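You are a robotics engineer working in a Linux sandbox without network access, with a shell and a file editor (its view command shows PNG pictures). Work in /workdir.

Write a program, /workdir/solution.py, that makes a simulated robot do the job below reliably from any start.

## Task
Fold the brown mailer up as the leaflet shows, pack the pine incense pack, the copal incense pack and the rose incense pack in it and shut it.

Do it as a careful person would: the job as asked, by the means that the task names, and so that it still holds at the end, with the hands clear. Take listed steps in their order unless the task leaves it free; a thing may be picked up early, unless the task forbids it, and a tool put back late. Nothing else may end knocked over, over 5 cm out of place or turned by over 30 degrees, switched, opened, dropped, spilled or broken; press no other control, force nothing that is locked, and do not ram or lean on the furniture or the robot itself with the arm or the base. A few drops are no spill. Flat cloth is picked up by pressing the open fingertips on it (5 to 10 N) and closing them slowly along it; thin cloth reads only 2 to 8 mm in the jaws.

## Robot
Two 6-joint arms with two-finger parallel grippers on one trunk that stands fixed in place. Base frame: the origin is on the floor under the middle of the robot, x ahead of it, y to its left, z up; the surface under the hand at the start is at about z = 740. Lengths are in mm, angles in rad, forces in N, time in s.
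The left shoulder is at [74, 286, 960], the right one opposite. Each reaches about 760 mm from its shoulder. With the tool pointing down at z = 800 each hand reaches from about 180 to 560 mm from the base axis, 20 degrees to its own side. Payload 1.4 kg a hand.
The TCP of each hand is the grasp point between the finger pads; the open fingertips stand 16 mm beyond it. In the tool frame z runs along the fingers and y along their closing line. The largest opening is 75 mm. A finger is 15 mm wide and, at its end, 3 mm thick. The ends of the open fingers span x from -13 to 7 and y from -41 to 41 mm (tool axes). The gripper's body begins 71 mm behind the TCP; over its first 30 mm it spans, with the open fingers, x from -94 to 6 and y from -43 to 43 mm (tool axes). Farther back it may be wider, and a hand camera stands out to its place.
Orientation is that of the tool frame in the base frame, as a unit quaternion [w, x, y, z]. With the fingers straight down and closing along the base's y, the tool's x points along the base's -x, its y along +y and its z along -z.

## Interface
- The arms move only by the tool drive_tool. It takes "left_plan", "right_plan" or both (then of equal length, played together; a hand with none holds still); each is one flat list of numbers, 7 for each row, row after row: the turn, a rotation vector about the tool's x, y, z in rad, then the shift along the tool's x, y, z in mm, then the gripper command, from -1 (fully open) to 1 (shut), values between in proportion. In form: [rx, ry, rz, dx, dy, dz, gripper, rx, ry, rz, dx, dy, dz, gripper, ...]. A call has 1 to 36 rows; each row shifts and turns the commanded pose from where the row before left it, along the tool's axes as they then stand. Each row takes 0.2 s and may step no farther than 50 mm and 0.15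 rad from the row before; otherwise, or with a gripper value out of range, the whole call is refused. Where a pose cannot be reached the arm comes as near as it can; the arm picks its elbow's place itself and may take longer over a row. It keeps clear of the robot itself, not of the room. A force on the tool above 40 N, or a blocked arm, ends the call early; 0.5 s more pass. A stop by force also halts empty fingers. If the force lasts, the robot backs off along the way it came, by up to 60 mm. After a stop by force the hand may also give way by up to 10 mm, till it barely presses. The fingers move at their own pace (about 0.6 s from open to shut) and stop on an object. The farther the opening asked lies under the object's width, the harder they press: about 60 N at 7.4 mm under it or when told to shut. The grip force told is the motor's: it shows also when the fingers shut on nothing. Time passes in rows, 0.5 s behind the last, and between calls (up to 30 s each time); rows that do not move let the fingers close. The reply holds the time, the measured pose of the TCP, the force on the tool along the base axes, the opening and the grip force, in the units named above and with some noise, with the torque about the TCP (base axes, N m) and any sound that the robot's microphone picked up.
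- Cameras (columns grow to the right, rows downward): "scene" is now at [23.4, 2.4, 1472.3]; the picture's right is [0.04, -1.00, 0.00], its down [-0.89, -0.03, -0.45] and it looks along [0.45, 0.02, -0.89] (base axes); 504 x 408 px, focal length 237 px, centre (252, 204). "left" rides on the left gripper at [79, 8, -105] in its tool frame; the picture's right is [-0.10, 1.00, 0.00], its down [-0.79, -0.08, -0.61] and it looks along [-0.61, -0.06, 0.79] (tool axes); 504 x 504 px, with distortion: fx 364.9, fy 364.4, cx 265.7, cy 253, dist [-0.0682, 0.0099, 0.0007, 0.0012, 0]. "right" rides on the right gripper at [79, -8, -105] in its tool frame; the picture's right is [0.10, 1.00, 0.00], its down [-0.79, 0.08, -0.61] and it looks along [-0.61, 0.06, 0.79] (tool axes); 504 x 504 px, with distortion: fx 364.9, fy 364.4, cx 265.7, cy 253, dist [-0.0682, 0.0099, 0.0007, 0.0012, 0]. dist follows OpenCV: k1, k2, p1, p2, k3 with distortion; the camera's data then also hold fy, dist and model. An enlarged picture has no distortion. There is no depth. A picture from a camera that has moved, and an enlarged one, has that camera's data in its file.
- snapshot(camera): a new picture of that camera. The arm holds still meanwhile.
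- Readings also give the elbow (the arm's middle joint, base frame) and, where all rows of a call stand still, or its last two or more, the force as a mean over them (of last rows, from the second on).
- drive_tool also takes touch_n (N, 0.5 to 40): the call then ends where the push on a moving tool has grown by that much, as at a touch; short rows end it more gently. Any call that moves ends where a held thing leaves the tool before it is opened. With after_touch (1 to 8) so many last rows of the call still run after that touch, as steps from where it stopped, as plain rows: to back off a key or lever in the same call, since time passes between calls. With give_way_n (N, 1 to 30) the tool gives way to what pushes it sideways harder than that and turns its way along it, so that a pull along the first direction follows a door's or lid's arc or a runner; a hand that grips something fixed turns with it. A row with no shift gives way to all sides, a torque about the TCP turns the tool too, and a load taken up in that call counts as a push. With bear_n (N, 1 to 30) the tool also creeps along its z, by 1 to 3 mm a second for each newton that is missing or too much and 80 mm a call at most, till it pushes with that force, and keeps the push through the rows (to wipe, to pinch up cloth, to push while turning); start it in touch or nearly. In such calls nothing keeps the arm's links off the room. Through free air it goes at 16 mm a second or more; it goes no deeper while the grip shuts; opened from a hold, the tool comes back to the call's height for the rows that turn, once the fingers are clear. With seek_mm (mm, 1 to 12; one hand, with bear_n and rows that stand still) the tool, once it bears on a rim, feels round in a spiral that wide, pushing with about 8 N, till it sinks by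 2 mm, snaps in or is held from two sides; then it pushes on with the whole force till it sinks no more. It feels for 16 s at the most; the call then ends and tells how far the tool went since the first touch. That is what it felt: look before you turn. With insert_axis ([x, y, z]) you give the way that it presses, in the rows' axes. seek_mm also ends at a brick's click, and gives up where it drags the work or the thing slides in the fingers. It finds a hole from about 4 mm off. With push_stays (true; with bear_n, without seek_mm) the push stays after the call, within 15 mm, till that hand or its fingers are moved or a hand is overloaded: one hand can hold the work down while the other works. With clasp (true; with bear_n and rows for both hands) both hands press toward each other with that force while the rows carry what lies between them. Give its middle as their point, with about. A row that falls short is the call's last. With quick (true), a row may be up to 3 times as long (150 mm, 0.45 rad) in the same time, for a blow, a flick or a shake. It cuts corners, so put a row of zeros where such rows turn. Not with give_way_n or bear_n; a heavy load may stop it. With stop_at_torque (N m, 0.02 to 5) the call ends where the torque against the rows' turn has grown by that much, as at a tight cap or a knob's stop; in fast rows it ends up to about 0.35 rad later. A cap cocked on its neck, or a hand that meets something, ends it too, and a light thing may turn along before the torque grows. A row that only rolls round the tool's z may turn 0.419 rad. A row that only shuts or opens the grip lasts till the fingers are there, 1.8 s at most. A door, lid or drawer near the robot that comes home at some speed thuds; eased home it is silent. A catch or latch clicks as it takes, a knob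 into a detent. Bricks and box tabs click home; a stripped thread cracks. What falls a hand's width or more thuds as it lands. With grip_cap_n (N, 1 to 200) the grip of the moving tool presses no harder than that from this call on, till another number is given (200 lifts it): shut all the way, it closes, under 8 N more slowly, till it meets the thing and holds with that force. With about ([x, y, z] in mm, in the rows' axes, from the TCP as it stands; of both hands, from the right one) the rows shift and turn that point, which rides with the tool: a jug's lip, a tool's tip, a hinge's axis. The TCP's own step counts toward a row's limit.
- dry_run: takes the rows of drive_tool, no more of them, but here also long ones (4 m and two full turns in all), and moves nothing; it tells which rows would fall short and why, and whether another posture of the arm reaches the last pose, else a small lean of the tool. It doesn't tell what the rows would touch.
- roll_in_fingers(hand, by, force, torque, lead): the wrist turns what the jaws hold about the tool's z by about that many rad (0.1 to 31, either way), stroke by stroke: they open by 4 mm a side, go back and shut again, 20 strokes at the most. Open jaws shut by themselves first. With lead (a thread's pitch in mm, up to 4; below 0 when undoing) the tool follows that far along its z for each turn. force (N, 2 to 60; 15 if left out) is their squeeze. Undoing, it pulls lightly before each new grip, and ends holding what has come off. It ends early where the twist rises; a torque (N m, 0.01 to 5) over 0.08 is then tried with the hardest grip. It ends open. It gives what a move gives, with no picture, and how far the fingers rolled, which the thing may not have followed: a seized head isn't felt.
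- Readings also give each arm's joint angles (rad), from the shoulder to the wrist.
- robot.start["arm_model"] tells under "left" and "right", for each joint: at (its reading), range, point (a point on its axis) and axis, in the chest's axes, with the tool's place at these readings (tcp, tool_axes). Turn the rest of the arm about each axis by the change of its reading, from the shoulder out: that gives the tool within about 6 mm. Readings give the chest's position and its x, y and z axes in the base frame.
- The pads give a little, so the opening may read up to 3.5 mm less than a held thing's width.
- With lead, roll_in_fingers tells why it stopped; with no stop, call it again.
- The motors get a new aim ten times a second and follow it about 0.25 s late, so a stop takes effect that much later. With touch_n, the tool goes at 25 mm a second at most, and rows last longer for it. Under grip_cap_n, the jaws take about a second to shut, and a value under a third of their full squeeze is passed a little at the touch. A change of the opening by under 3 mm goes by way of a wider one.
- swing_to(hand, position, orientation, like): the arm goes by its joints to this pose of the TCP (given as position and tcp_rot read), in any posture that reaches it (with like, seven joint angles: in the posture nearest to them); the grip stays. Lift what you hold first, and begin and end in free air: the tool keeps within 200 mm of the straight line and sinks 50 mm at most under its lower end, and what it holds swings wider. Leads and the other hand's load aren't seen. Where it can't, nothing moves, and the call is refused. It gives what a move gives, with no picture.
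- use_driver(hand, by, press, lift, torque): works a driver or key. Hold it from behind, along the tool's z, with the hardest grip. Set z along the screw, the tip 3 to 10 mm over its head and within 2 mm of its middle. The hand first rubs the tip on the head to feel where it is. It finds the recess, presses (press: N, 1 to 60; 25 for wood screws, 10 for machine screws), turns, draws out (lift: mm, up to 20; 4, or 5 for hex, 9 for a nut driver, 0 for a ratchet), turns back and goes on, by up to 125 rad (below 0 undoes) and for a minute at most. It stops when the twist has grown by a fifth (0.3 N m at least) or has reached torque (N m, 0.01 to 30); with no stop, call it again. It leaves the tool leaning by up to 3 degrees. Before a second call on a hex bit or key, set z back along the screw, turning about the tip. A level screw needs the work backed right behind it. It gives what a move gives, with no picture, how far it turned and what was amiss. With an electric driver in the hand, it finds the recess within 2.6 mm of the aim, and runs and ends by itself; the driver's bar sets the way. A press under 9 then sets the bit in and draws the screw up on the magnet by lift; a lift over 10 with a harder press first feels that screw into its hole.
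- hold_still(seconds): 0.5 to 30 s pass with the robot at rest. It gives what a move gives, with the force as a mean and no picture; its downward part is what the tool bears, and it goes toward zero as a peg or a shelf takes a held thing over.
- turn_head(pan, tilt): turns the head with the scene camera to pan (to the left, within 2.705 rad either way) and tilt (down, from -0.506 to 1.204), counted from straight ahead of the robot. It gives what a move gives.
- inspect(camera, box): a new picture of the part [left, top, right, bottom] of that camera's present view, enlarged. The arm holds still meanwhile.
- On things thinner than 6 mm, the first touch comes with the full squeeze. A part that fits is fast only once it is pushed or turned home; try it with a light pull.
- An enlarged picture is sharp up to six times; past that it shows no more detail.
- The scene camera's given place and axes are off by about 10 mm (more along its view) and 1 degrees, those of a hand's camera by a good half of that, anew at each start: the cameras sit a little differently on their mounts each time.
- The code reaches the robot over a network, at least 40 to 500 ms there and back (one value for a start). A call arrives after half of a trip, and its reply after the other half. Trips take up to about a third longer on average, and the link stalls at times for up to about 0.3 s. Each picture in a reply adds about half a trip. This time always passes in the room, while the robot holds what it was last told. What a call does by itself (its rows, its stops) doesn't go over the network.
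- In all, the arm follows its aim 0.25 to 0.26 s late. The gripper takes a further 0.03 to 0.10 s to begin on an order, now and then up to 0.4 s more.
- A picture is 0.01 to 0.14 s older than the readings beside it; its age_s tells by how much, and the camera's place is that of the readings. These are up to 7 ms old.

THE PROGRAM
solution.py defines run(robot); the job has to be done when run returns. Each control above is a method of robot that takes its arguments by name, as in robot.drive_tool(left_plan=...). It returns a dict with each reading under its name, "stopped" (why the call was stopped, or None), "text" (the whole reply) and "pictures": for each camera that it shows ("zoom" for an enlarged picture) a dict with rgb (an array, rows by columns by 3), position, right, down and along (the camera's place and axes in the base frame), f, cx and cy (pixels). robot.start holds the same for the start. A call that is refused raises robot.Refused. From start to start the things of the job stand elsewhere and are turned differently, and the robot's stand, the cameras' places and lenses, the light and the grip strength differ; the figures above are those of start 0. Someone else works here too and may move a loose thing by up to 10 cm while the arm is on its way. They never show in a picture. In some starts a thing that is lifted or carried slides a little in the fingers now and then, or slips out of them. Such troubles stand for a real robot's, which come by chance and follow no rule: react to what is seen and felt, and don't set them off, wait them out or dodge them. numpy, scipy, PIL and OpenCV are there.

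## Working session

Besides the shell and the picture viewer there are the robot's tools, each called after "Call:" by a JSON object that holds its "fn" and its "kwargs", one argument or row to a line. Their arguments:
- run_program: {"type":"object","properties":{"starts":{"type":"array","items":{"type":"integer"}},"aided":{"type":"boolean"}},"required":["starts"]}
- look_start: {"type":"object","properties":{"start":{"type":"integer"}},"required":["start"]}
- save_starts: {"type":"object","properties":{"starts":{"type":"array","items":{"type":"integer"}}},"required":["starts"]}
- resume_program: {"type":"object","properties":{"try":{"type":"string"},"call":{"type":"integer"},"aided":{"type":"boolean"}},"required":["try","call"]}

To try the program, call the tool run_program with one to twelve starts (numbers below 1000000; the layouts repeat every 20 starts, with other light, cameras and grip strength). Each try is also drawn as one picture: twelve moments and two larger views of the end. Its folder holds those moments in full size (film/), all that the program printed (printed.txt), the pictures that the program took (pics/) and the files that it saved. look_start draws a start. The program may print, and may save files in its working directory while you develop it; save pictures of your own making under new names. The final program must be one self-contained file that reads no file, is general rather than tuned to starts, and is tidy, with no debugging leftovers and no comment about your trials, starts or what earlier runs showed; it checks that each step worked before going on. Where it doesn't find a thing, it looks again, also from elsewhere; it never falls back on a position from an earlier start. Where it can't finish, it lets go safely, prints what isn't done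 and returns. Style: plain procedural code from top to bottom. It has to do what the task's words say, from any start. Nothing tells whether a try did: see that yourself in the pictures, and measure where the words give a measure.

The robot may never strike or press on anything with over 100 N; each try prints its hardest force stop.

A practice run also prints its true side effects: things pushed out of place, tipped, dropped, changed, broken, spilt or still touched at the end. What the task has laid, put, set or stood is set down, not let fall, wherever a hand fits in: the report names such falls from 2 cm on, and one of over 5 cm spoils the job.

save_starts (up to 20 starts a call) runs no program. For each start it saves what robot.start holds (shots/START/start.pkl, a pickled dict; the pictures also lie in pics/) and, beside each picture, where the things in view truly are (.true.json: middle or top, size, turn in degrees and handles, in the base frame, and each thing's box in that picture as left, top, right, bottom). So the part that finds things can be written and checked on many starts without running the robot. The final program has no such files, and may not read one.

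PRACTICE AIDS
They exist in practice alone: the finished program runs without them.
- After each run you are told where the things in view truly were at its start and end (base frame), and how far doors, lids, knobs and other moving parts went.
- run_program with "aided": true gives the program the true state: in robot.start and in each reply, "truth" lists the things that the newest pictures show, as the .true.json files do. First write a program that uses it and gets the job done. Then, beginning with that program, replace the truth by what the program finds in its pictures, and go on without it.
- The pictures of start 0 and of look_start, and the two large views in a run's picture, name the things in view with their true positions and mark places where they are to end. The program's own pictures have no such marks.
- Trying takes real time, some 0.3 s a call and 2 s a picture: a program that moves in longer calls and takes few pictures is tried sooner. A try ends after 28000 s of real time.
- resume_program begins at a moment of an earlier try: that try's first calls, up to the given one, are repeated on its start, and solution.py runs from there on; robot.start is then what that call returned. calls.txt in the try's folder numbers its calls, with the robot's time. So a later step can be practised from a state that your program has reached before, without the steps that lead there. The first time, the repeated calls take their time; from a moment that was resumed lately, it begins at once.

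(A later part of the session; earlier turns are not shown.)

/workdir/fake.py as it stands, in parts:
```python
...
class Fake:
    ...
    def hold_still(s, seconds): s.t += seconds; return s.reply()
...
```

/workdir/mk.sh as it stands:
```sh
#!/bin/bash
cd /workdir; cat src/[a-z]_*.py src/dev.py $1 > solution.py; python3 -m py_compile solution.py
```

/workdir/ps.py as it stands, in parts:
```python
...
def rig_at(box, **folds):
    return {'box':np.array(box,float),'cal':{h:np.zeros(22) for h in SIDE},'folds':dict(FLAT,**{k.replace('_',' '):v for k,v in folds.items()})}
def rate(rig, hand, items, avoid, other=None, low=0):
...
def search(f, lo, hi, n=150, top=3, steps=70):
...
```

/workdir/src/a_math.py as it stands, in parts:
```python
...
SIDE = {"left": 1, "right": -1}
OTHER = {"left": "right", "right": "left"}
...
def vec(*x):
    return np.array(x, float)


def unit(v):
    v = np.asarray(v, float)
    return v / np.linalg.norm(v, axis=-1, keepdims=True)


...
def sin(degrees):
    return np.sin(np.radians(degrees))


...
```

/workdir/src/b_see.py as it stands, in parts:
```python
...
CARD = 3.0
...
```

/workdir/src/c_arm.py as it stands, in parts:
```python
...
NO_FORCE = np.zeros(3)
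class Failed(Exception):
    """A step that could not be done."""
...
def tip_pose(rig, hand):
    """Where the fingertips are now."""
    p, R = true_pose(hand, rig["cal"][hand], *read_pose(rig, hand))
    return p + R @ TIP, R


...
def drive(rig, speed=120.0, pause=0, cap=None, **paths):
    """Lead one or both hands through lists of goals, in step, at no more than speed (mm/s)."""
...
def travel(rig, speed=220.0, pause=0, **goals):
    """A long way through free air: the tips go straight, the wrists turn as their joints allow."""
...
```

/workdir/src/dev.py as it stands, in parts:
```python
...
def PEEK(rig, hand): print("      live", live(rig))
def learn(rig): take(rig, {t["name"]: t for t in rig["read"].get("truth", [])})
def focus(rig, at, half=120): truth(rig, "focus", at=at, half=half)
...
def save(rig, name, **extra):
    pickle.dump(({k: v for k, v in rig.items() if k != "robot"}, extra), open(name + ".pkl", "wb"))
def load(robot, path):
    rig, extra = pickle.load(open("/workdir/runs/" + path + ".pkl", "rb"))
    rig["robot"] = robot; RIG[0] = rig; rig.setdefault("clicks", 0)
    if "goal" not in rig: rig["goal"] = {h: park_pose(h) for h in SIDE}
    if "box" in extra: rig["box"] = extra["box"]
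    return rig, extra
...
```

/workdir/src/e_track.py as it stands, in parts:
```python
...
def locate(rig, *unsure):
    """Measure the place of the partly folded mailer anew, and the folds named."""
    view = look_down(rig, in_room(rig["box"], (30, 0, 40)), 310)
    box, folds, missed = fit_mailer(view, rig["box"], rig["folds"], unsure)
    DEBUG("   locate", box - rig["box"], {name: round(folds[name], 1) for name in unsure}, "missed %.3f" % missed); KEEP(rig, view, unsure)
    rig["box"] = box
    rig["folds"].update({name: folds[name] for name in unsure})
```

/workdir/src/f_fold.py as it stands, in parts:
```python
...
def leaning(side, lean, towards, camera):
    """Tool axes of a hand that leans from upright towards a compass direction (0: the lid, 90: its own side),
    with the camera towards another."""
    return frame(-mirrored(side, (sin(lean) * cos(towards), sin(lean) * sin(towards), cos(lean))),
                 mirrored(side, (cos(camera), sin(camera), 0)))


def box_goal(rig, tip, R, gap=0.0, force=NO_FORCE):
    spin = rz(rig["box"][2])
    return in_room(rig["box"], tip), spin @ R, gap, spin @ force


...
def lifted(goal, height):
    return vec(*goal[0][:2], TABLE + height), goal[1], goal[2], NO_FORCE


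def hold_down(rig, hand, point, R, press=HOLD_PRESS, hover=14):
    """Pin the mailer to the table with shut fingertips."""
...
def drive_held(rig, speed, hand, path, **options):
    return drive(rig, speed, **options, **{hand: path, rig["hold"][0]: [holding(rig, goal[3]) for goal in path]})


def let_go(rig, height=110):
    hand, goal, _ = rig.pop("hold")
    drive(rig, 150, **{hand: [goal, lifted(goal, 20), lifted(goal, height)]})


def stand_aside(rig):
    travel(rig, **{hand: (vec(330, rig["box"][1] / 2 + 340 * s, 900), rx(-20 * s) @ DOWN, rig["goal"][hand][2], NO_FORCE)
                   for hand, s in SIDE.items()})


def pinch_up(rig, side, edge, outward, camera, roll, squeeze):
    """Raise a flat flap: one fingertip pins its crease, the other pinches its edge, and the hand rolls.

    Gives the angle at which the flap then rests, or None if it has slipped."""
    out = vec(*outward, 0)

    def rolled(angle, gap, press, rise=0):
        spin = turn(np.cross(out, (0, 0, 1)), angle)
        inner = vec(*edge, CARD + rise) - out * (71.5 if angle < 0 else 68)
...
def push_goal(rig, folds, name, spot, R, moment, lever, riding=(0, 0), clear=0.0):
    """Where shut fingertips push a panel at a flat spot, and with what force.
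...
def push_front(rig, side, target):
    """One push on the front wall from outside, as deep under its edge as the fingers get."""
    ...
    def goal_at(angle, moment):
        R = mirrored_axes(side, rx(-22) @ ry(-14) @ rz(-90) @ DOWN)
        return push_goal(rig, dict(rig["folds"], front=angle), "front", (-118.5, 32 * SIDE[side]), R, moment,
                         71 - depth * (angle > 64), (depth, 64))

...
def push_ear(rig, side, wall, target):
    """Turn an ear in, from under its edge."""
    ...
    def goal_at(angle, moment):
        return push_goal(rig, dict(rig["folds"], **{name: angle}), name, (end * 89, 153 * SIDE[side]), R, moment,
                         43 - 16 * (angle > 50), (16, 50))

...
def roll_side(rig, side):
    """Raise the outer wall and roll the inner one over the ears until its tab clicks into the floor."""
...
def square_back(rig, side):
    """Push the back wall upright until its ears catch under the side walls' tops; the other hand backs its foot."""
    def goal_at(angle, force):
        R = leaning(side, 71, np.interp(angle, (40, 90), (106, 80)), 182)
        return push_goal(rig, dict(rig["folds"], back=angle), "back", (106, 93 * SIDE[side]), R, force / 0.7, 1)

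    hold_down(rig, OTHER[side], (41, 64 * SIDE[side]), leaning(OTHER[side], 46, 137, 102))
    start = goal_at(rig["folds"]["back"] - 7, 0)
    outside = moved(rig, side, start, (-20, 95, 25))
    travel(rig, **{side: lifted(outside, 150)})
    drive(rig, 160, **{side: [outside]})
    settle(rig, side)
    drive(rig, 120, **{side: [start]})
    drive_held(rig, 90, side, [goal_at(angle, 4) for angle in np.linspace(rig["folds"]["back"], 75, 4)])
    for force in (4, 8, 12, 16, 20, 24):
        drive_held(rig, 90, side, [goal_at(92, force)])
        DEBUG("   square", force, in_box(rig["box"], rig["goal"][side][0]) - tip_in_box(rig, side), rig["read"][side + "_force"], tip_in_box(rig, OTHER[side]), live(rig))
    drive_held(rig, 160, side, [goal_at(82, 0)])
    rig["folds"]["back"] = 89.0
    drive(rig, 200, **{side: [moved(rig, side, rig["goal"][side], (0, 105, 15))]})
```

Call:
{"fn": "run_program", "kwargs": {
  "starts": [3],
  "aided": true
}}

```text
start 3: the program ran to its end; ended at 128 s after 73 calls; force stops 0; side effects: order mailer is still touched; picture: runs/047_start3/film.png
truly, at the start (base frame, mm): brown mailer middle [362.0, -10.0, 741.0], turned -93.0 degrees; pine incense pack middle [450.0, 313.0, 748.0], turned -72.0 degrees; brown mailer inside top [366.0, -10.0, 743.0], turned -93.0 degrees; copal incense pack middle [530.0, -226.0, 748.0], turned -79.0 degrees; rose incense pack middle [392.0, -311.0, 748.0], turned -89.0 degrees; brown mailer right inner wall middle [352.0, -236.0, 741.0], turned to -0.0 degrees (shut 90.0, open 0.0); brown mailer right wall top middle [353.0, -198.0, 741.0], turned to -0.0 degrees (shut 90.0, open 0.0); brown mailer right outer wall middle [355.0, -159.0, 741.0], turned to -0.0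 degrees (shut 90.0, open 0.0); brown mailer right back ear middle [437.0, -145.0, 741.0], turned to 0.0 degrees (shut 90.0, open 0.0); brown mailer right front ear middle [275.0, -137.0, 741.0], turned to -0.0 degrees (shut 90.0, open 0.0); brown mailer right lid wing middle [519.0, -145.0, 741.0], turned to 0.0 degrees (shut 90.0, open 0.0); mould wall middle [377.0, -455.0, 763.0], turned -90.0 degrees; blue t-shirt middle [489.0, 640.0, 742.0], its own corners (two of the hem, then the upper outer ends) [[229.0, 822.0, 742.0], [229.0, 458.0, 743.0], [616.0, 365.0, 743.0], [616.0, 915.0, 743.0]], the middle of its top edge [713.0, 640.0, 742.0], 100% lying open; mould wall middle [346.0, -455.0, 763.0], turned -90.0 degrees; mould wall middle [408.0, -455.0, 763.0], turned -90.0 degrees; mould wall middle [315.0, -455.0, 763.0], turned -90.0 degrees
truly, at the end (base frame, mm): brown mailer middle [354.0, -12.0, 741.0], turned -93.0 degrees; pine incense pack middle [450.0, 313.0, 748.0], turned -72.0 degrees; brown mailer inside top [358.0, -13.0, 743.0], turned -93.0 degrees; copal incense pack middle [530.0, -226.0, 748.0], turned -79.0 degrees; rose incense pack middle [392.0, -311.0, 748.0], turned -89.0 degrees; brown mailer back wall middle [423.0, -15.0, 770.0], turned to 53.9 degrees (shut 90.0, open 0.0); brown mailer front wall middle [272.0, -9.0, 749.0], turned to 12.0 degrees (shut 90.0, open 0.0); brown mailer left front ear middle [280.0, 122.0, 749.0], turned to 0.1 degrees (shut 90.0, open 0.0); brown mailer right back ear middle [416.0, -146.0, 769.0], turned to 0.0 degrees (shut 90.0, open 0.0); brown mailer right outer wall middle [348.0, -161.0, 742.0], turned to 0.2 degrees (shut 90.0, open 0.0); brown mailer lid middle [470.0, -18.0, 836.0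], turned to 1.0 degrees (shut 90.0, open 0.0); brown mailer right front ear middle [268.0, -139.0, 749.0], turned to 0.1 degrees (shut 90.0, open 0.0); brown mailer right wall top middle [346.0, -200.0, 742.0], turned to -1.2 degrees (shut 90.0, open 0.0); brown mailer right lid wing middle [463.0, -145.0, 835.0], turned to 0.0 degrees (shut 90.0, open 0.0); brown mailer left back ear middle [428.0, 115.0, 769.0], turned to 0.0 degrees (shut 90.0, open 0.0); brown mailer left outer wall middle [361.0, 136.0, 742.0], turned to 0.1 degrees (shut 90.0, open 0.0)
truly, parts that move: brown mailer right inner wall turns from 90 (shut) to 0 (open) degrees: -0 at the start, -0.1 to 51 on the way, 19.8 at the end; brown mailer right wall top turns from 90 (shut) to 0 (open) degrees: -0 at the start, -1.6 to 4.3 on the way, -1.2 at the end; brown mailer right outer wall turns from 90 (shut) to 0 (open) degrees: -0 at the start, -0.2 to 0.4 on the way, 0.2 at the end; brown mailer right back ear turns from 90 (shut) to 0 (open) degrees: 0 at the start, 0 to 0 on the way, 0 at the end; brown mailer right front ear turns from 90 (shut) to 0 (open) degrees: -0 at the start, -0 to 0.1 on the way, 0.1 at the end; brown mailer right lid wing turns from 90 (shut) to 0 (open) degrees: 0 at the start, 0 to 0 on the way, 0 at the end; brown mailer left inner wall turns from 90 (shut) to 0 (open) degrees: -0 at the start, -0 to 49.8 on the way, 17.9 at the end; brown mailer left wall top turns from 90 (shut) to 0 (open) degrees: -0 at the start, -2 to 0.9 on the way, -1.3 at the end
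   pinch gaps [71.8, 71.0, 68.6]
      live Ri=51.0 Rt=1.2 | 361 -12 742 yaw -92 tilt 0
   locate [-0.7 -1.1  0.1] {'right inner': np.float64(17.8)} missed 0.001
R 24s       live Ri=19.8 Rt=-1.4 | 361 -11 742 yaw -92 tilt 0
   pinch gaps [70.7, 67.5, 65.1]
      live Li=49.8 Ri=19.8 | 361 -9 742 yaw -93 tilt 0
   locate [-0.1  1.9 -0.1] {'left inner': np.float64(14.4)} missed 0.001
L 49s       live Li=17.8 Lt=-1.5 Ri=19.8 Rt=-1.3 | 361 -9 742 yaw -93 tilt 0
   pinch gaps [66.7, 66.7, 66.4]
      live F=41.0 Li=17.8 Ri=19.8 Rt=-1.2 | 358 -10 741 yaw -93 tilt 0
   locate [-3.2 -0.4 -0.2] {'front': np.float64(16.2)} missed 0.001
liftF 74s       live Li=17.8 Lt=-1.4 Ri=19.8 Rt=-1.2 | 358 -10 742 yaw -93 tilt 0
   push back short 12.0 miss [-13.5  -1.4   2.4] [6.8, 0.0, -0.7] [-2.4  0.1 -1.5]
   push back short 7.2 miss [-8.9 -0.9  3.8] [6.6, -0.6, -0.2] [-5.3  0.2 -2.5]
   !! the right forearm leant on something, up to 5 N
   push back short 4.5 miss [-6.4 -1.   4.9] [7.9, 2.8, 3.0] [-7.3  0.3 -3.2]
   !! the right forearm leant on something, up to 5 N
      live B=110.9 F=12.0 Lw=1.4 TUCK=-14.0 | 354 -12 741 yaw -93 tilt 0
   !! the right forearm leant on something, up to 5 N
   locate [-4.  -2.8  0.2] {'back': np.float64(56.3), 'lid': np.float64(-4.0), 'tuck': np.float64(17.6), 'front': np.float64(13.0)} missed 0.000
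B 112s       live Li=17.9 Lt=-1.3 Ri=19.8 Rt=-1.2 | 354 -12 741 yaw -93 tilt 0
focus | B=53.9 F=12.0 LID=1.0 Rt=-1.2 | 354 -12 741 yaw -93 tilt 0
   !! left hand out of reach, approached as far as the arm can: row 1 (row 1: the arm would meet the robot's body; short by 12.0 mm and 0.0 rad)
 left aim [-128.7   30.4   16.8] at [-128.7   30.4   16.8] F [0.5, 0.3, 1.5] gap 0.0  
 right aim [ 15. -20.   6.] at [ 13.6 -25.9   2.7] F [-0.8, -2.7, 23.4] gap 0.0  
abort 128s | B=53.9 F=12.0 LID=1.0 Rt=-1.2 | 354 -12 741 yaw -93 tilt 0
EXC Failed('drive') [('main', 1236), ('push_front', 1023), ('drive', 1190)]
```

```bash
cd /workdir
python3 - <<'E'
s=open('src/f_fold.py').read()
new='''def drag(rig, target, within=(6, 8, 1.5)):
    """Slide the mailer to a place (x, y, turn) with two open fingertips on its floor."""
    for _ in range(4):
        start = rig["box"]
        if (abs(target - start) < within).all():
            return
        hand = "left" if start[1] + target[1] > 0 else "right"
        way = unit((*(target - start)[:2], 0.01)) * min(np.linalg.norm((target - start)[:2]) / 2, 6)

        def tips(box, force=NO_FORCE):
            return box_goal({"box": box}, (0, 0, CARD + 2), leaning(hand, 12, 90, 90), 66.0)[:3] + (force,)

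        travel(rig, **{hand: lifted(tips(start), 120)})
        drive(rig, 160, **{hand: [lifted(tips(start), 16)]})
        drive(rig, 70, **{hand: [tips(start), tips(start, vec(0, 0, -14)), tips(start, way - (0, 0, 14)), tips(target, way - (0, 0, 14))]})
        tip, R = tip_pose(rig, hand)
        drive(rig, 140, **{hand: [(tip, R, 66.0, vec(0, 0, -10)), (tip, R, 66.0, NO_FORCE), (tip + (0, 0, 120), R, 66.0, NO_FORCE)]})
        rig["box"] = vec(*tip[:2], target[2])
        stand_aside(rig)
        locate(rig)
    raise Failed("the mailer could not be moved into reach")


def pinch_up('''
s=s.replace('def pinch_up(',new,1)
open('src/f_fold.py','w').write(s)
E
cat > e.py <<'E'
def main(robot):
    rig, _ = load(robot, "047_start3/B")
    def check(tag, *unsure):
        stand_aside(rig); locate(rig, *unsure); print(tag, "%.0fs" % rig["read"]["time"], end=" "); rig["read"] = robot.hold_still(seconds=0.5); PEEK(rig, 0)
        save(rig, tag)
    def need(name, a):
        if rig["folds"][name] < a: raise Failed(name)
    rig["folds"].update(tuck=0, lid=0, back=54)
    drag(rig, vec(376, -5, 0))
    hold_down(rig, "right", (15, -20), leaning("right", 29, 98, 108)); focus(rig, (-10, 100, 20), 130)
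    push_front(rig, "left", 90); learn(rig); push_front(rig, "left", 110); learn(rig); need("front", 40)
    push_ear(rig, "left", "back", 105); learn(rig); push_ear(rig, "left", "front", 105); learn(rig)
    roll_side(rig, "left"); let_go(rig); check("left", "front", "back")
    hold_down(rig, "left", (0, 25), leaning("left", 28, 95, 95)); focus(rig, (0, -100, 20), 130)
    push_ear(rig, "right", "back", 105); learn(rig); push_ear(rig, "right", "front", 105); learn(rig)
    roll_side(rig, "right"); let_go(rig); check("tray", "front", "back"); focus(rig, (20, 0, 20), 150)
    square_back(rig, "left"); let_go(rig); check("square", "front", "back", "lid")
E
./mk.sh e.py; python3 fake.py 363 -10 -2 | grep -v "j5/tuck"; tail -32 runs/047_start3/calls.txt | cut -c1-100 | grep -n "hold_still\|inspect"
```

```text
  ?? push_fold:958 push_front:1047 main:1257 | arms 8 j5-j4 @8/9
  ?? push_ear:1066 main:1258 | lpanel 3 finger52/left wing @1/2
  ?? push_fold:958 push_ear:1067 main:1258 | lpanel 3 finger52/left wing @0/10
  ?? roll_side:1096 main:1259 | lpanel 0 finger45/left outer @28/29
left 90s   ?? push_ear:1066 main:1261 | rpanel 3 finger52/right wing @1/2
  ?? push_fold:958 push_ear:1067 main:1261 | rpanel 3 finger52/right wing @0/10
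  ?? roll_side:1096 main:1262 | rpanel 0 finger45/right outer @28/29
tray 145s   ?? square_back:1125 main:1263 | lpanel -1 finger73/left wing @4/5
  ?? square_back:1126 main:1263 | lpanel -2 rail/left wing @3/5
  ?? square_back:1130 main:1263 | lpanel -1 finger45/left wing @1/3
square 176s fake ok, 176 s, 98 calls
21:62 111.9 s inspect
22:63 113.9 s hold_still
27:68 121.2 s inspect
32:73 127.7 s inspect
```

Call:
{"fn": "resume_program", "kwargs": {
  "try": "047_start3",
  "call": 63,
  "aided": true
}}

```text
start 3: the program ran to its end; ended at 163 s after 24 calls; force stops 0; side effects: none; picture: runs/048_start3/film.png
truly, at the start (base frame, mm): brown mailer middle [362.0, -10.0, 741.0], turned -93.0 degrees; pine incense pack middle [450.0, 313.0, 748.0], turned -72.0 degrees; brown mailer inside top [366.0, -10.0, 743.0], turned -93.0 degrees; copal incense pack middle [530.0, -226.0, 748.0], turned -79.0 degrees; rose incense pack middle [392.0, -311.0, 748.0], turned -89.0 degrees; brown mailer right inner wall middle [352.0, -236.0, 741.0], turned to -0.0 degrees (shut 90.0, open 0.0); brown mailer right wall top middle [353.0, -198.0, 741.0], turned to -0.0 degrees (shut 90.0, open 0.0); brown mailer right outer wall middle [355.0, -159.0, 741.0], turned to -0.0 degrees (shut 90.0, open 0.0); brown mailer right back ear middle [437.0, -145.0, 741.0], turned to 0.0 degrees (shut 90.0, open 0.0); brown mailer right front ear middle [275.0, -137.0, 741.0], turned to -0.0 degrees (shut 90.0, open 0.0); brown mailer right lid wing middle [519.0, -145.0, 741.0], turned to 0.0 degrees (shut 90.0, open 0.0); mould wall middle [377.0, -455.0, 763.0], turned -90.0 degrees; blue t-shirt middle [489.0, 640.0, 742.0], its own corners (two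 of the hem, then the upper outer ends) [[229.0, 822.0, 742.0], [229.0, 458.0, 743.0], [616.0, 365.0, 743.0], [616.0, 915.0, 743.0]], the middle of its top edge [713.0, 640.0, 742.0], 100% lying open; mould wall middle [346.0, -455.0, 763.0], turned -90.0 degrees; mould wall middle [408.0, -455.0, 763.0], turned -90.0 degrees; mould wall middle [315.0, -455.0, 763.0], turned -90.0 degrees
truly, at the end (base frame, mm): brown mailer middle [361.0, -9.0, 741.0], turned -92.0 degrees; pine incense pack middle [450.0, 313.0, 748.0], turned -72.0 degrees; brown mailer inside top [365.0, -10.0, 743.0], turned -92.0 degrees; copal incense pack middle [530.0, -226.0, 748.0], turned -79.0 degrees; rose incense pack middle [392.0, -311.0, 748.0], turned -89.0 degrees; mould wall middle [315.0, -455.0, 763.0], turned -90.0 degrees; mould wall middle [346.0, -455.0, 763.0], turned -90.0 degrees; mould wall middle [377.0, -455.0, 763.0], turned -90.0 degrees; mould wall middle [408.0, -455.0, 763.0], turned -90.0 degrees; brown mailer right inner wall middle [353.0, -233.0, 753.0], turned to 19.8 degrees (shut 90.0, open 0.0); brown mailer left inner wall middle [370.0, 215.0, 752.0], turned to 17.9 degrees (shut 90.0, open 0.0); parts rack middle [420.0, -455.0, 749.0], turned -90.0 degrees; rammer middle [446.0, -455.0, 771.0], turned -90.0 degrees; brown mailer right wall top middle [355.0, -197.0, 742.0], turned to -1.0 degrees (shut 90.0, open 0.0); brown mailer left wall top middle [368.0, 178.0, 742.0], turned to -1.1 degrees (shut 90.0, open 0.0); rammer middle [486.0, -455.0, 771.0], turned -90.0 degrees
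truly, parts that move: brown mailer right inner wall turns from 90 (shut) to 0 (open) degrees: -0 at the start, -0.1 to 51 on the way, 19.8 at the end; brown mailer right wall top turns from 90 (shut) to 0 (open) degrees: -0 at the start, -1.6 to 4.3 on the way, -1 at the end; brown mailer right outer wall turns from 90 (shut) to 0 (open) degrees: -0 at the start, -0.2 to 0.4 on the way, 0.1 at the end; brown mailer right back ear turns from 90 (shut) to 0 (open) degrees: 0 at the start, 0 to 0 on the way, 0 at the end; brown mailer right front ear turns from 90 (shut) to 0 (open) degrees: -0 at the start, -0 to 0.1 on the way, 0.1 at the end; brown mailer right lid wing turns from 90 (shut) to 0 (open) degrees: 0 at the start, 0 to 0 on the way, 0 at the end; brown mailer left inner wall turns from 90 (shut) to 0 (open) degrees: -0 at the start, -0 to 49.8 on the way, 17.9 at the end; brown mailer left wall top turns from 90 (shut) to 0 (open) degrees: -0 at the start, -2 to 0.9 on the way, -1.1 at the end
   locate [-5.6  0.1 -1.6] {} missed 0.001
   locate [-0.9  2.3 -1.5] {} missed 0.001
   locate [-1.   3.6 -1.5] {} missed 0.001
   locate [-1.2  3.2 -1.5] {} missed 0.001
EXC Failed('the mailer could not be moved into reach') [('main', 1255), ('drag', 908)]
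```

```bash
cd /workdir; cat > lg.py <<'E'
import pickle,sys,numpy as np,runpy,glob
from scipy.spatial.transform import Rotation
G=runpy.run_path('solution.py')
np.set_printoptions(precision=1,suppress=True,linewidth=200)
run=sys.argv[1]; a,b=int(sys.argv[2]),int(sys.argv[3])
cal=pickle.load(open(sys.argv[4] if len(sys.argv)>4 else 'runs/047_start3/B.pkl','rb'))[0]['cal']
for i,(k,r,aim,goal) in list(enumerate(pickle.load(open('runs/%s/log.pkl'%run,'rb'))))[a:b or None]:
    o='%d %.0fs'%(i,r['time'])
    for h in ('left','right'):
        if h+'_plan' in k:
            p,R=G['tip_pose']({'cal':cal,'read':r},h); g=goal[h]
            o+=' | %s n%d goal %s miss %s rot %s F %s want %s gap %.0f'%(h[0],len(k[h+'_plan'])//7,g[0],p-g[0],np.degrees(G['rotvec'](R@g[1].T)),np.array(r[h+'_force']),g[3],r[h+'_opening'])
    print(o)
E
python3 lg.py 048_start3 0 10; python3 - <<'E'
import pickle
for k in pickle.load(open('/workdir/runs/048_start3/kept.pkl','rb')): print(k[2],[ (t['centre'],t['yaw']) for t in k[5] if t['name']=='brown mailer'])
E
```

```text
0 117s | r n12 goal [362.7 -11.7 860. ] miss [-0.9 -1.9 -0.8] rot [ 0.2 -0.  -0.3] F [-3.8 -3.5  0.6] want [0. 0. 0.] gap 66
1 118s | r n4 goal [362.7 -11.7 756. ] miss [1.9 1.4 2.5] rot [ 0.4 -0.2 -0.2] F [0.2 0.2 0.3] want [0. 0. 0.] gap 66
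2 120s | r n8 goal [376.  -5. 745.] miss [-0.5 -3.8 -2. ] rot [-1.  -0.  -0.6] F [-6.9 -3.6 11.2] want [  5.4   2.7 -14. ] gap 66
3 123s | r n8 goal [375.5  -8.8 863. ] miss [-2.8 -0.7 -4. ] rot [-0.4  0.4  0. ] F [-0.5 -0.6 -1.5] want [0. 0. 0.] gap 66
4 126s | l n12 goal [330.  335.6 900. ] miss [ 1.8 -1.  -1.1] rot [-0.2 -0.  -0.2] F [1.4 0.  1.1] want [0. 0. 0.] gap 0 | r n12 goal [ 330.  -344.4  900. ] miss [-0.7  0.3 -0.2] rot [-0.5 -0.3  0.1] F [-2.3  1.6 -0.7] want [0. 0. 0.] gap 66
5 130s | r n12 goal [369.9  -8.7 860. ] miss [-0.1 -0.8 -0.6] rot [ 0.2 -0.1 -0.6] F [-5.  -4.9 -0.3] want [0. 0. 0.] gap 66
6 131s | r n4 goal [369.9  -8.7 756. ] miss [2.1 0.8 1.4] rot [ 0.2 -0.1 -0.4] F [-2.  -2.3  1.6] want [0. 0. 0.] gap 66
7 133s | r n6 goal [376.  -5. 745.] miss [-5.1 -6.  -2.1] rot [-1.6  0.9 -1. ] F [-8.6 -4.3 13.9] want [  3.1   1.9 -14. ] gap 65
8 135s | r n8 goal [370.9 -11.  862.9] miss [-2.4 -2.7 -5.5] rot [-0.6  0.4  0.1] F [ 0.6  1.9 -1.3] want [0. 0. 0.] gap 66
9 138s | l n12 goal [330.  334.5 900. ] miss [ 0.7 -0.5 -1.1] rot [-0.2 -0.  -0.2] F [ 0.6 -0.4  0.4] want [0. 0. 0.] gap 0 | r n12 goal [ 330.  -345.5  900. ] miss [-0.  -0.3  0.6] rot [-0.7 -0.2  0.2] F [-3.7  1.1 -0.7] want [0. 0. 0.] gap 66
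[375.4895124   -8.84888476   0.        ] [([361.0, -9.0, 741.0], -92.0)]
[370.94431386 -11.02623105   0.        ] [([361.0, -9.0, 741.0], -92.0)]
[371.11497822 -12.24072865   0.        ] [([361.0, -9.0, 741.0], -92.0)]
[371.34493596 -11.92684523   0.        ] [([361.0, -9.0, 741.0], -92.0)]
```

```bash
cd /workdir; python3 - <<'E'
s=open('src/f_fold.py').read()
old=s[s.index('def drag('):s.index('def pinch_up(')]
new='''def drag(rig, target, within=(5, 12, 3)):
    """Slide the mailer to a place (x, y, turn) with two open fingertips on its floor."""
    for _ in range(4):
        start = rig["box"]
        if (abs(target - start) < within).all():
            return
        hand = "left" if start[1] + target[1] > 0 else "right"

        def tips(box, press=0):
            return box_goal({"box": box}, (0, 0, CARD + 2), leaning(hand, 12, 90, 90), 66.0, vec(0, 0, -press))

        def place():
            tip, R = tip_pose(rig, hand)
            return vec(*tip[:2], np.degrees(np.arctan2(R[1, 0], R[0, 0])))

        travel(rig, **{hand: lifted(tips(start), 120)})
        drive(rig, 160, **{hand: [lifted(tips(start), 16)]})
        drive(rig, 70, **{hand: [tips(start), tips(start, 11)]})
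        first, aim = place(), start
        for _ in range(4):
            left = target - rig["box"]
            if (abs(left) < np.multiply(within, 0.4)).all():
                break
            aim = aim + left + 4 * np.r_[unit(left[:2] + 1e-6), 0]
            drive(rig, 70, **{hand: [tips(aim, 11)]})
            rig["box"] = start + place() - first
        drive(rig, 140, **{hand: [tips(rig["box"], 8), tips(rig["box"]), lifted(tips(rig["box"]), 120)]})
        stand_aside(rig)
        locate(rig)
    raise Failed("the mailer could not be moved into reach")


'''
open('src/f_fold.py','w').write(s.replace(old,new))
E
./mk.sh e.py; python3 fake.py 363 -10 -2 | tail -1
```

```text
square 179s fake ok, 179 s, 102 calls
```

Call:
{"fn": "resume_program", "kwargs": {
  "try": "047_start3",
  "call": 63,
  "aided": true
}}

```text
start 3: the program ran to its end; ended at 268 s after 95 calls; force stops 0; side effects: order mailer is still touched; picture: runs/049_start3/film.png
truly, at the start (base frame, mm): brown mailer middle [362.0, -10.0, 741.0], turned -93.0 degrees; pine incense pack middle [450.0, 313.0, 748.0], turned -72.0 degrees; brown mailer inside top [366.0, -10.0, 743.0], turned -93.0 degrees; copal incense pack middle [530.0, -226.0, 748.0], turned -79.0 degrees; rose incense pack middle [392.0, -311.0, 748.0], turned -89.0 degrees; brown mailer right inner wall middle [352.0, -236.0, 741.0], turned to -0.0 degrees (shut 90.0, open 0.0); brown mailer right wall top middle [353.0, -198.0, 741.0], turned to -0.0 degrees (shut 90.0, open 0.0); brown mailer right outer wall middle [355.0, -159.0, 741.0], turned to -0.0 degrees (shut 90.0, open 0.0); brown mailer right back ear middle [437.0, -145.0, 741.0], turned to 0.0 degrees (shut 90.0,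 open 0.0); brown mailer right front ear middle [275.0, -137.0, 741.0], turned to -0.0 degrees (shut 90.0, open 0.0); brown mailer right lid wing middle [519.0, -145.0, 741.0], turned to 0.0 degrees (shut 90.0, open 0.0); mould wall middle [377.0, -455.0, 763.0], turned -90.0 degrees; blue t-shirt middle [489.0, 640.0, 742.0], its own corners (two of the hem, then the upper outer ends) [[229.0, 822.0, 742.0], [229.0, 458.0, 743.0], [616.0, 365.0, 743.0], [616.0, 915.0, 743.0]], the middle of its top edge [713.0, 640.0, 742.0], 100% lying open; mould wall middle [346.0, -455.0, 763.0], turned -90.0 degrees; mould wall middle [408.0, -455.0, 763.0], turned -90.0 degrees; mould wall middle [315.0, -455.0, 763.0], turned -90.0 degrees
truly, at the end (base frame, mm): brown mailer middle [365.0, -5.0, 742.0], turned -93.0 degrees; pine incense pack middle [450.0, 313.0, 748.0], turned -72.0 degrees; brown mailer inside top [369.0, -5.0, 743.0], turned -93.0 degrees; copal incense pack middle [530.0, -226.0, 748.0], turned -79.0 degrees; brown mailer back wall middle [436.0, -9.0, 768.0], turned to 48.3 degrees (shut 90.0, open 0.0); brown mailer left back ear middle [425.0, 103.0, 781.0], turned to 88.1 degrees (shut 90.0, open 0.0); brown mailer left inner wall middle [371.0, 102.0, 778.0], turned to 91.4 degrees (shut 90.0, open 0.0); brown mailer left outer wall middle [371.0, 110.0, 777.0], turned to 88.2 degrees (shut 90.0, open 0.0); brown mailer left wall top middle [371.0, 107.0, 813.0], turned to 88.1 degrees (shut 90.0, open 0.0); brown mailer left front ear middle [317.0, 109.0, 781.0], turned to 88.1 degrees (shut 90.0, open 0.0); brown mailer front wall middle [295.0, -1.0, 769.0], turned to 50.0 degrees (shut 90.0, open 0.0); brown mailer lid middle [490.0, -11.0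, 829.0], turned to 0.2 degrees (shut 90.0, open 0.0); brown mailer left lid wing middle [496.0, 116.0, 828.0], turned to 0.2 degrees (shut 90.0, open 0.0); brown mailer right inner wall middle [359.0, -112.0, 779.0], turned to 99.1 degrees (shut 90.0, open 0.0); brown mailer right outer wall middle [359.0, -119.0, 777.0], turned to 88.3 degrees (shut 90.0, open 0.0); brown mailer right wall top middle [359.0, -117.0, 813.0], turned to 80.3 degrees (shut 90.0, open 0.0)
truly, parts that move: brown mailer right inner wall turns from 90 (shut) to 0 (open) degrees: -0 at the start, -0 to 138.1 on the way, 99.1 at the end; brown mailer right wall top turns from 90 (shut) to 0 (open) degrees: -0 at the start, -1.2 to 81.7 on the way, 80.3 at the end; brown mailer right outer wall turns from 90 (shut) to 0 (open) degrees: -0 at the start, -0 to 90.1 on the way, 88.3 at the end; brown mailer right back ear turns from 90 (shut) to 0 (open) degrees: 0 at the start, 0 to 110.8 on the way, 88.1 at the end; brown mailer right front ear turns from 90 (shut) to 0 (open) degrees: -0 at the start, -0 to 106.5 on the way, 88.1 at the end; brown mailer right lid wing turns from 90 (shut) to 0 (open) degrees: 0 at the start, 0 to 0 on the way, -0 at the end; brown mailer left inner wall turns from 90 (shut) to 0 (open) degrees: 17.9 at the start, 17.6 to 134.9 on the way, 91.4 at the end; brown mailer left wall top turns from 90 (shut) to 0 (open) degrees: -1.3 at the start, -1.3 to 92.3 on the way, 88.1 at the end
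8 741 yaw -93 tilt 0
   push left front ear short -4.7 miss [4.5 4.5 0.3] [0.0, 2.8, 0.7] [-1.4 -4.9 -0.7]
      live B=51.4 F=55.2 Lbe=58.2 Lfe=115.1 Li=18.1 Lt=-1.0 | 364 -8 741 yaw -93 tilt 0
   roll miss [ 1.4  1.1 -7.1] B=48.2 F=51.5 Lbe=89.6 Lfe=89.5 Li=134.9 Lo=90.1 Lt=36.4 | 364 -8 741 yaw -93 tilt 0
   !! heard: click
   !! heard: click
   !! heard: click
   press 20 [-28.6 113.4   9.2] [-5.2, 2.4, 21.3] B=48.3 F=51.5 Lbe=89.0 Lfe=89.0 Li=88.2 Lo=89.4 Lt=92.3 | 364 -6 741 yaw -93 tilt 0
   locate [0.  3.1 0.2] {'front': np.float64(50.9), 'back': np.float64(51.0)} missed 0.000
left 206s       live Lt=88.7 Ri=19.8 Rt=-1.0 | 364 -5 741 yaw -93 tilt 0
focus | B=48.3 F=51.5 Lbe=88.2 Lfe=88.2 Li=90.7 Lo=88.4 Lt=88.7 | 364 -5 741 yaw -93 tilt 0
   push right back ear short -4.8 miss [ 3.1 -5.   1.4] [0.7, -1.8, -2.1] [ 1.2  4.9 -0.8]
      live B=48.3 F=51.5 Lbe=88.2 Lfe=88.2 Li=90.7 Lo=88.4 Lt=88.7 Rbe=110.8 Rt=-1.0 | 364 -5 741 yaw -93 tilt 0
   push right front ear short -1.2 miss [ 4.1 -1.  -0.7] [-4.5, -2.9, 2.6] [-0.8  5.  -0.8]
      live B=48.3 F=51.5 Lbe=88.2 Lfe=88.2 Li=90.8 Lo=88.4 Lt=88.7 Rbe=54.7 Rfe=106.5 Rt=-1.0 | 364 -5 741 yaw -93 tilt 0
   roll miss [ 1.4 -0.2 -3.5] B=48.3 F=50.0 Lfe=88.1 Li=91.3 Lo=88.2 Lt=88.1 Rbe=89.6 Rfe=89.5 Ri=138.1 Ro=90.1 Rt=33.2 | 364 -5 741 yaw -93 tilt 0
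   !! heard: click
   press 20 [ -30.4 -112.9    9.1] [-3.9, 0.3, 21.6] B=48.3 F=50.0 Lfe=88.1 Li=91.3 Lo=88.2 Lt=88.1 Rbe=88.9 Rfe=88.9 Ri=98.7 Ro=89.3 Rt=81.7 | 364 -5 741 yaw -93 tilt 0
   locate [ 2.1 -0.6  0. ] {'front': np.float64(47.9), 'back': np.float64(55.0)} missed 0.000
tray 258s       live Lfe=88.1 Lo=88.2 Lt=88.1 Rt=80.3 | 364 -5 741 yaw -93 tilt 0
focus | Lfe=88.1 Lo=88.2 Lt=88.1 Rt=80.3 | 364 -5 741 yaw -93 tilt 0
   !! stopped in row 7 (right hand): the arm was blocked (hand on something outside); the commanded pose is now the measured one
 left aim [-59.5 340.5 160. ] at [-57.  337.  155.9] F [0.6, -0.5, -0.4] gap 0.0 stopped in row 7 (right hand): the arm was blocked (hand on something outside); the commanded pose is now the measured one 
 right aim [43.7 58.4  7. ] at [43.7 58.4  7. ] F [0.0, 0.0, 1.2] gap 0.0 stopped in row 7 (right hand): the arm was blocked (hand on something outside); the commanded pose is now the measured one 
abort 268s | B=48.3 F=50.0 Lbe=88.1 Lfe=88.1 Li=91.4 Lo=88.2 Lt=88.1 Rbe=88.1 Ri=99.1 | 365 -5 742 yaw -93 tilt 0
EXC Failed('drive') [('main', 1272), ('square_back', 1128), ('hold_down', 865), ('drive', 1222)]
```

```bash
cd /workdir
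cat > t.py <<'E'
from ps import *
def f(x):
    O={}
    for rig in rigs:
        goal=box_goal(rig,(41,x[3],3),leaning("right",x[0],x[1],x[2]),0,vec(6,0,-15))
        for a in (60,90):
            folds=dict(rig["folds"],back=a)
            g2=push_goal(rig,folds,"back",(106,93),leaning("left",71,np.interp(a,(40,90),(106,80)),182),10,1)
            o=rate(rig,"right",[(goal,folds)],["lid","tuck","right wing","left wing","front","right inner","left inner"],other=g2)
            for k,v in o.items(): O[k]=min(O.get(k,99),v)
    O['lean']=(46-x[0]); O['v']=x[3]-62
    return O
T={s+"_"+n:90 for s in SIDE for n in ("outer","top","inner","front_ear","back_ear")}
rigs=[rig_at((373,-3,-2),front=50,**T)]
search(f,[15,100,30,40],[50,200,150,90],n=120,top=3,steps=70)
E
python3 t.py; grep -n "hold_still" runs/049_start3/calls.txt | tail -2
```

```text
6 [ 40. 134. 101.  69.] {'plate': 82, 'reach': 99, 'table': 17, 'avoid': 7, 'arms': 19, 'pack': 71, 'lean': 6, 'v': 7}
2 [ 33. 123.  30.  84.] {'plate': 78, 'reach': 44, 'table': 20, 'avoid': 2, 'arms': 27, 'pack': 67, 'lean': 13, 'v': 22}
3 [ 43. 147. 112.  65.] {'plate': 65, 'reach': 99, 'table': 15, 'avoid': 4, 'arms': 21, 'pack': 67, 'lean': 3, 'v': 3}
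121:121 208.5 s hold_still
152:152 260.0 s hold_still
```

```bash
cd /workdir; python3 - <<'E'
s=open('src/f_fold.py').read()
s=s.replace('hold_down(rig, OTHER[side], (41, 64 * SIDE[side]), leaning(OTHER[side], 46, 137, 102))','hold_down(rig, OTHER[side], (39, 69 * SIDE[side]), leaning(OTHER[side], 40, 134, 101), 15)')
s=s.replace('for force in (4, 8, 12, 16, 20, 24):','for force in (3, 6, 9, 12, 15):')
s=s.replace('''    drive_held(rig, 90, side, [goal_at(angle, 4) for angle in np.linspace(rig["folds"]["back"], 75, 4)])
''','''    drive_held(rig, 90, side, [goal_at(angle, 4) for angle in np.linspace(rig["folds"]["back"], 72, 4)]); PEEK(rig, 0)
''')
open('src/f_fold.py','w').write(s)
E
cat > e.py <<'E'
def main(robot):
    rig, _ = load(robot, "049_start3/tray")
    def check(tag, *unsure):
        stand_aside(rig); locate(rig, *unsure); print(tag, "%.0fs" % rig["read"]["time"], end=" "); rig["read"] = robot.hold_still(seconds=0.5); PEEK(rig, 0)
        save(rig, tag)
    rig["folds"].update(back=48, front=50)
    focus(rig, (40, 0, 40), 150)
    square_back(rig, "left"); let_go(rig); PEEK(rig, 0); check("square", "front", "back", "lid")
E
./mk.sh e.py; python3 fake.py 363 -10 -2 | tail -8
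```

```text
  ?? square_back:1134 main:1263 | lpanel -1 finger66/left wing @4/5
  ?? square_back:1135 main:1263 | lpanel -3 rail/left wing @4/5
  ?? square_back:1139 main:1263 | lpanel -1 finger66/left wing @0/2
  ?? square_back:1141 main:1263 | lreach -1 J4 @2/3
  ?? let_go:880 main:1263 | lreach -1 J4 @0/6
  ?? travel:596 stand_aside:884 check:1259 | lreach 3 J4 @0/14; rpanel 2 finger73/tuck @4/14
square 28s fake ok, 29 s, 18 calls
```

Call:
{"fn": "resume_program", "kwargs": {
  "try": "049_start3",
  "call": 152,
  "aided": true
}}

```text
start 3: the program ran to its end; ended at 283 s after 18 calls; force stops 0; side effects: order mailer is still touched; order mailer back is still touched; picture: runs/050_start3/film.png
truly, at the start (base frame, mm): brown mailer middle [362.0, -10.0, 741.0], turned -93.0 degrees; pine incense pack middle [450.0, 313.0, 748.0], turned -72.0 degrees; brown mailer inside top [366.0, -10.0, 743.0], turned -93.0 degrees; copal incense pack middle [530.0, -226.0, 748.0], turned -79.0 degrees; rose incense pack middle [392.0, -311.0, 748.0], turned -89.0 degrees; brown mailer right inner wall middle [352.0, -236.0, 741.0], turned to -0.0 degrees (shut 90.0, open 0.0); brown mailer right wall top middle [353.0, -198.0, 741.0], turned to -0.0 degrees (shut 90.0, open 0.0); brown mailer right outer wall middle [355.0, -159.0, 741.0], turned to -0.0 degrees (shut 90.0, open 0.0); brown mailer right back ear middle [437.0, -145.0, 741.0], turned to 0.0 degrees (shut 90.0, open 0.0); brown mailer right front ear middle [275.0, -137.0, 741.0], turned to -0.0 degrees (shut 90.0, open 0.0); brown mailer right lid wing middle [519.0, -145.0, 741.0], turned to 0.0 degrees (shut 90.0, open 0.0); mould wall middle [377.0, -455.0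, 763.0], turned -90.0 degrees; blue t-shirt middle [489.0, 640.0, 742.0], its own corners (two of the hem, then the upper outer ends) [[229.0, 822.0, 742.0], [229.0, 458.0, 743.0], [616.0, 365.0, 743.0], [616.0, 915.0, 743.0]], the middle of its top edge [713.0, 640.0, 742.0], 100% lying open; mould wall middle [346.0, -455.0, 763.0], turned -90.0 degrees; mould wall middle [408.0, -455.0, 763.0], turned -90.0 degrees; mould wall middle [315.0, -455.0, 763.0], turned -90.0 degrees
truly, at the end (base frame, mm): brown mailer middle [364.0, -7.0, 742.0], turned -91.0 degrees; pine incense pack middle [450.0, 313.0, 748.0], turned -72.0 degrees; brown mailer inside top [368.0, -7.0, 743.0], turned -91.0 degrees; copal incense pack middle [530.0, -226.0, 748.0], turned -79.0 degrees; brown mailer left back ear middle [401.0, 103.0, 779.0], turned to 89.2 degrees (shut 90.0, open 0.0); brown mailer back wall middle [420.0, -8.0, 776.0], turned to 76.4 degrees (shut 90.0, open 0.0); brown mailer left inner wall middle [366.0, 100.0, 779.0], turned to 94.3 degrees (shut 90.0, open 0.0); brown mailer left outer wall middle [366.0, 107.0, 777.0], turned to 89.4 degrees (shut 90.0, open 0.0); brown mailer left lid wing middle [444.0, 120.0, 853.0], turned to -8.2 degrees (shut 90.0, open 0.0); brown mailer left wall top middle [366.0, 104.0, 813.0], turned to 85.1 degrees (shut 90.0, open 0.0); brown mailer left front ear middle [312.0, 105.0, 781.0], turned to 89.0 degrees (shut 90.0, open 0.0); brown mailer lid middle [438.0, -8.0, 855.0], turned to 0.7 degrees (shut 90.0, open 0.0); brown mailer front wall middle [294.0, -5.0, 769.0], turned to 50.0 degrees (shut 90.0, open 0.0); brown mailer right inner wall middle [362.0, -113.0, 779.0], turned to 101.4 degrees (shut 90.0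, open 0.0); brown mailer right outer wall middle [362.0, -120.0, 777.0], turned to 89.5 degrees (shut 90.0, open 0.0); brown mailer right wall top middle [362.0, -117.0, 813.0], turned to 77.9 degrees (shut 90.0, open 0.0)
truly, parts that move: brown mailer right inner wall turns from 90 (shut) to 0 (open) degrees: -0 at the start, -0 to 138.1 on the way, 101.4 at the end; brown mailer right wall top turns from 90 (shut) to 0 (open) degrees: -0 at the start, -1.2 to 81.7 on the way, 77.9 at the end; brown mailer right outer wall turns from 90 (shut) to 0 (open) degrees: -0 at the start, -0 to 90.1 on the way, 89.5 at the end; brown mailer right back ear turns from 90 (shut) to 0 (open) degrees: 0 at the start, 0 to 110.8 on the way, 89.3 at the end; brown mailer right front ear turns from 90 (shut) to 0 (open) degrees: -0 at the start, -0 to 106.5 on the way, 88.1 at the end; brown mailer right lid wing turns from 90 (shut) to 0 (open) degrees: 0 at the start, 0 to 0 on the way, -0 at the end; brown mailer left inner wall turns from 90 (shut) to 0 (open) degrees: 17.9 at the start, 17.6 to 134.9 on the way, 94.3 at the end; brown mailer left wall top turns from 90 (shut) to 0 (open) degrees: -1.3 at the start, -1.3 to 92.3 on the way, 85.1 at the end
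focus | Lfe=88.1 Lo=88.2 Lt=88.1 Rt=80.3 | 364 -5 741 yaw -93 tilt 0
      live B=57.4 F=50.0 Lbe=88.7 Lfe=88.6 Li=92.2 Lw=-5.8 Lo=88.8 Lt=87.2 LID=-1.2 Rbe=88.7 Ri=100.0 | 365 -5 741 yaw -93 tilt 0
   square 3 [-17.  -11.   15.8] [6.4, -0.1, -2.4] [39.  61.7  3.1] B=70.0 F=50.0 Lbe=89.1 Lfe=88.9 Li=93.2 Lw=-24.1 Lo=89.3 Lt=86.2 LID=-2.4 Rbe=89.1 Ri=101.0 | 365 -5 741 yaw -93 tilt 0
   square 6 [-12.3 -10.9  14.6] [7.3, 1.9, -1.4] [40.1 61.5  3.6] B=75.9 F=50.0 Lbe=89.2 Lfe=89.0 Li=93.6 Lw=-16.8 Lo=89.4 Lt=85.8 LID=-2.2 Rbe=89.3 Ri=101.4 | 365 -5 741 yaw -93 tilt 0
   square 9 [-11.7 -10.7  14.3] [14.8, 5.0, -1.6] [40.7 61.3  3.8] B=76.2 F=50.0 Lbe=89.2 Lfe=89.0 Li=93.6 Lw=-14.8 Lo=89.4 Lt=85.8 LID=-2.1 Rbe=89.3 Ri=101.4 | 365 -5 741 yaw -93 tilt 0
   square 12 [-10.5 -10.2  15.3] [9.3, 3.0, 0.5] [41.6 61.2  4.4] B=76.3 F=50.0 Lbe=89.2 Lfe=89.0 Li=93.6 Lw=-14.6 Lo=89.4 Lt=85.8 LID=-2.0 Rbe=89.3 Ri=101.4 | 365 -5 741 yaw -93 tilt 0
   square 15 [-6.1 -9.4 14.8] [13.8, 3.8, -0.3] [44.3 59.9  4.8] B=76.5 F=50.0 Lbe=89.2 Lfe=89.0 Li=94.0 Lw=-15.2 Lo=89.4 Lt=85.4 LID=-1.2 Rbe=89.3 Ri=101.4 | 363 -7 741 yaw -92 tilt 0
   !! left hand out of reach, approached as far as the arm can: row 3 (row 3: joint 4 at its end (1 is at the shoulder); short by 12.0 mm and 0.0 rad)
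 left aim [ 63.9 183.   71.9] at [ 63.9 183.   71.9] F [-4.0, -2.0, 0.2] gap 0.0  
 right aim [39. 69.  6.] at [38.9 61.   2.8] F [0.5, -0.3, 13.7] gap 0.0  
abort 282s | B=76.4 F=50.0 Lbe=89.2 Lfe=89.0 Li=94.3 Lw=-8.2 Lo=89.4 Lt=85.1 LID=0.7 Rbe=89.3 Ri=101.4 | 364 -7 742 yaw -91 tilt 0
EXC Failed('drive') [('main', 1263), ('square_back', 1141), ('drive', 1222)]
```

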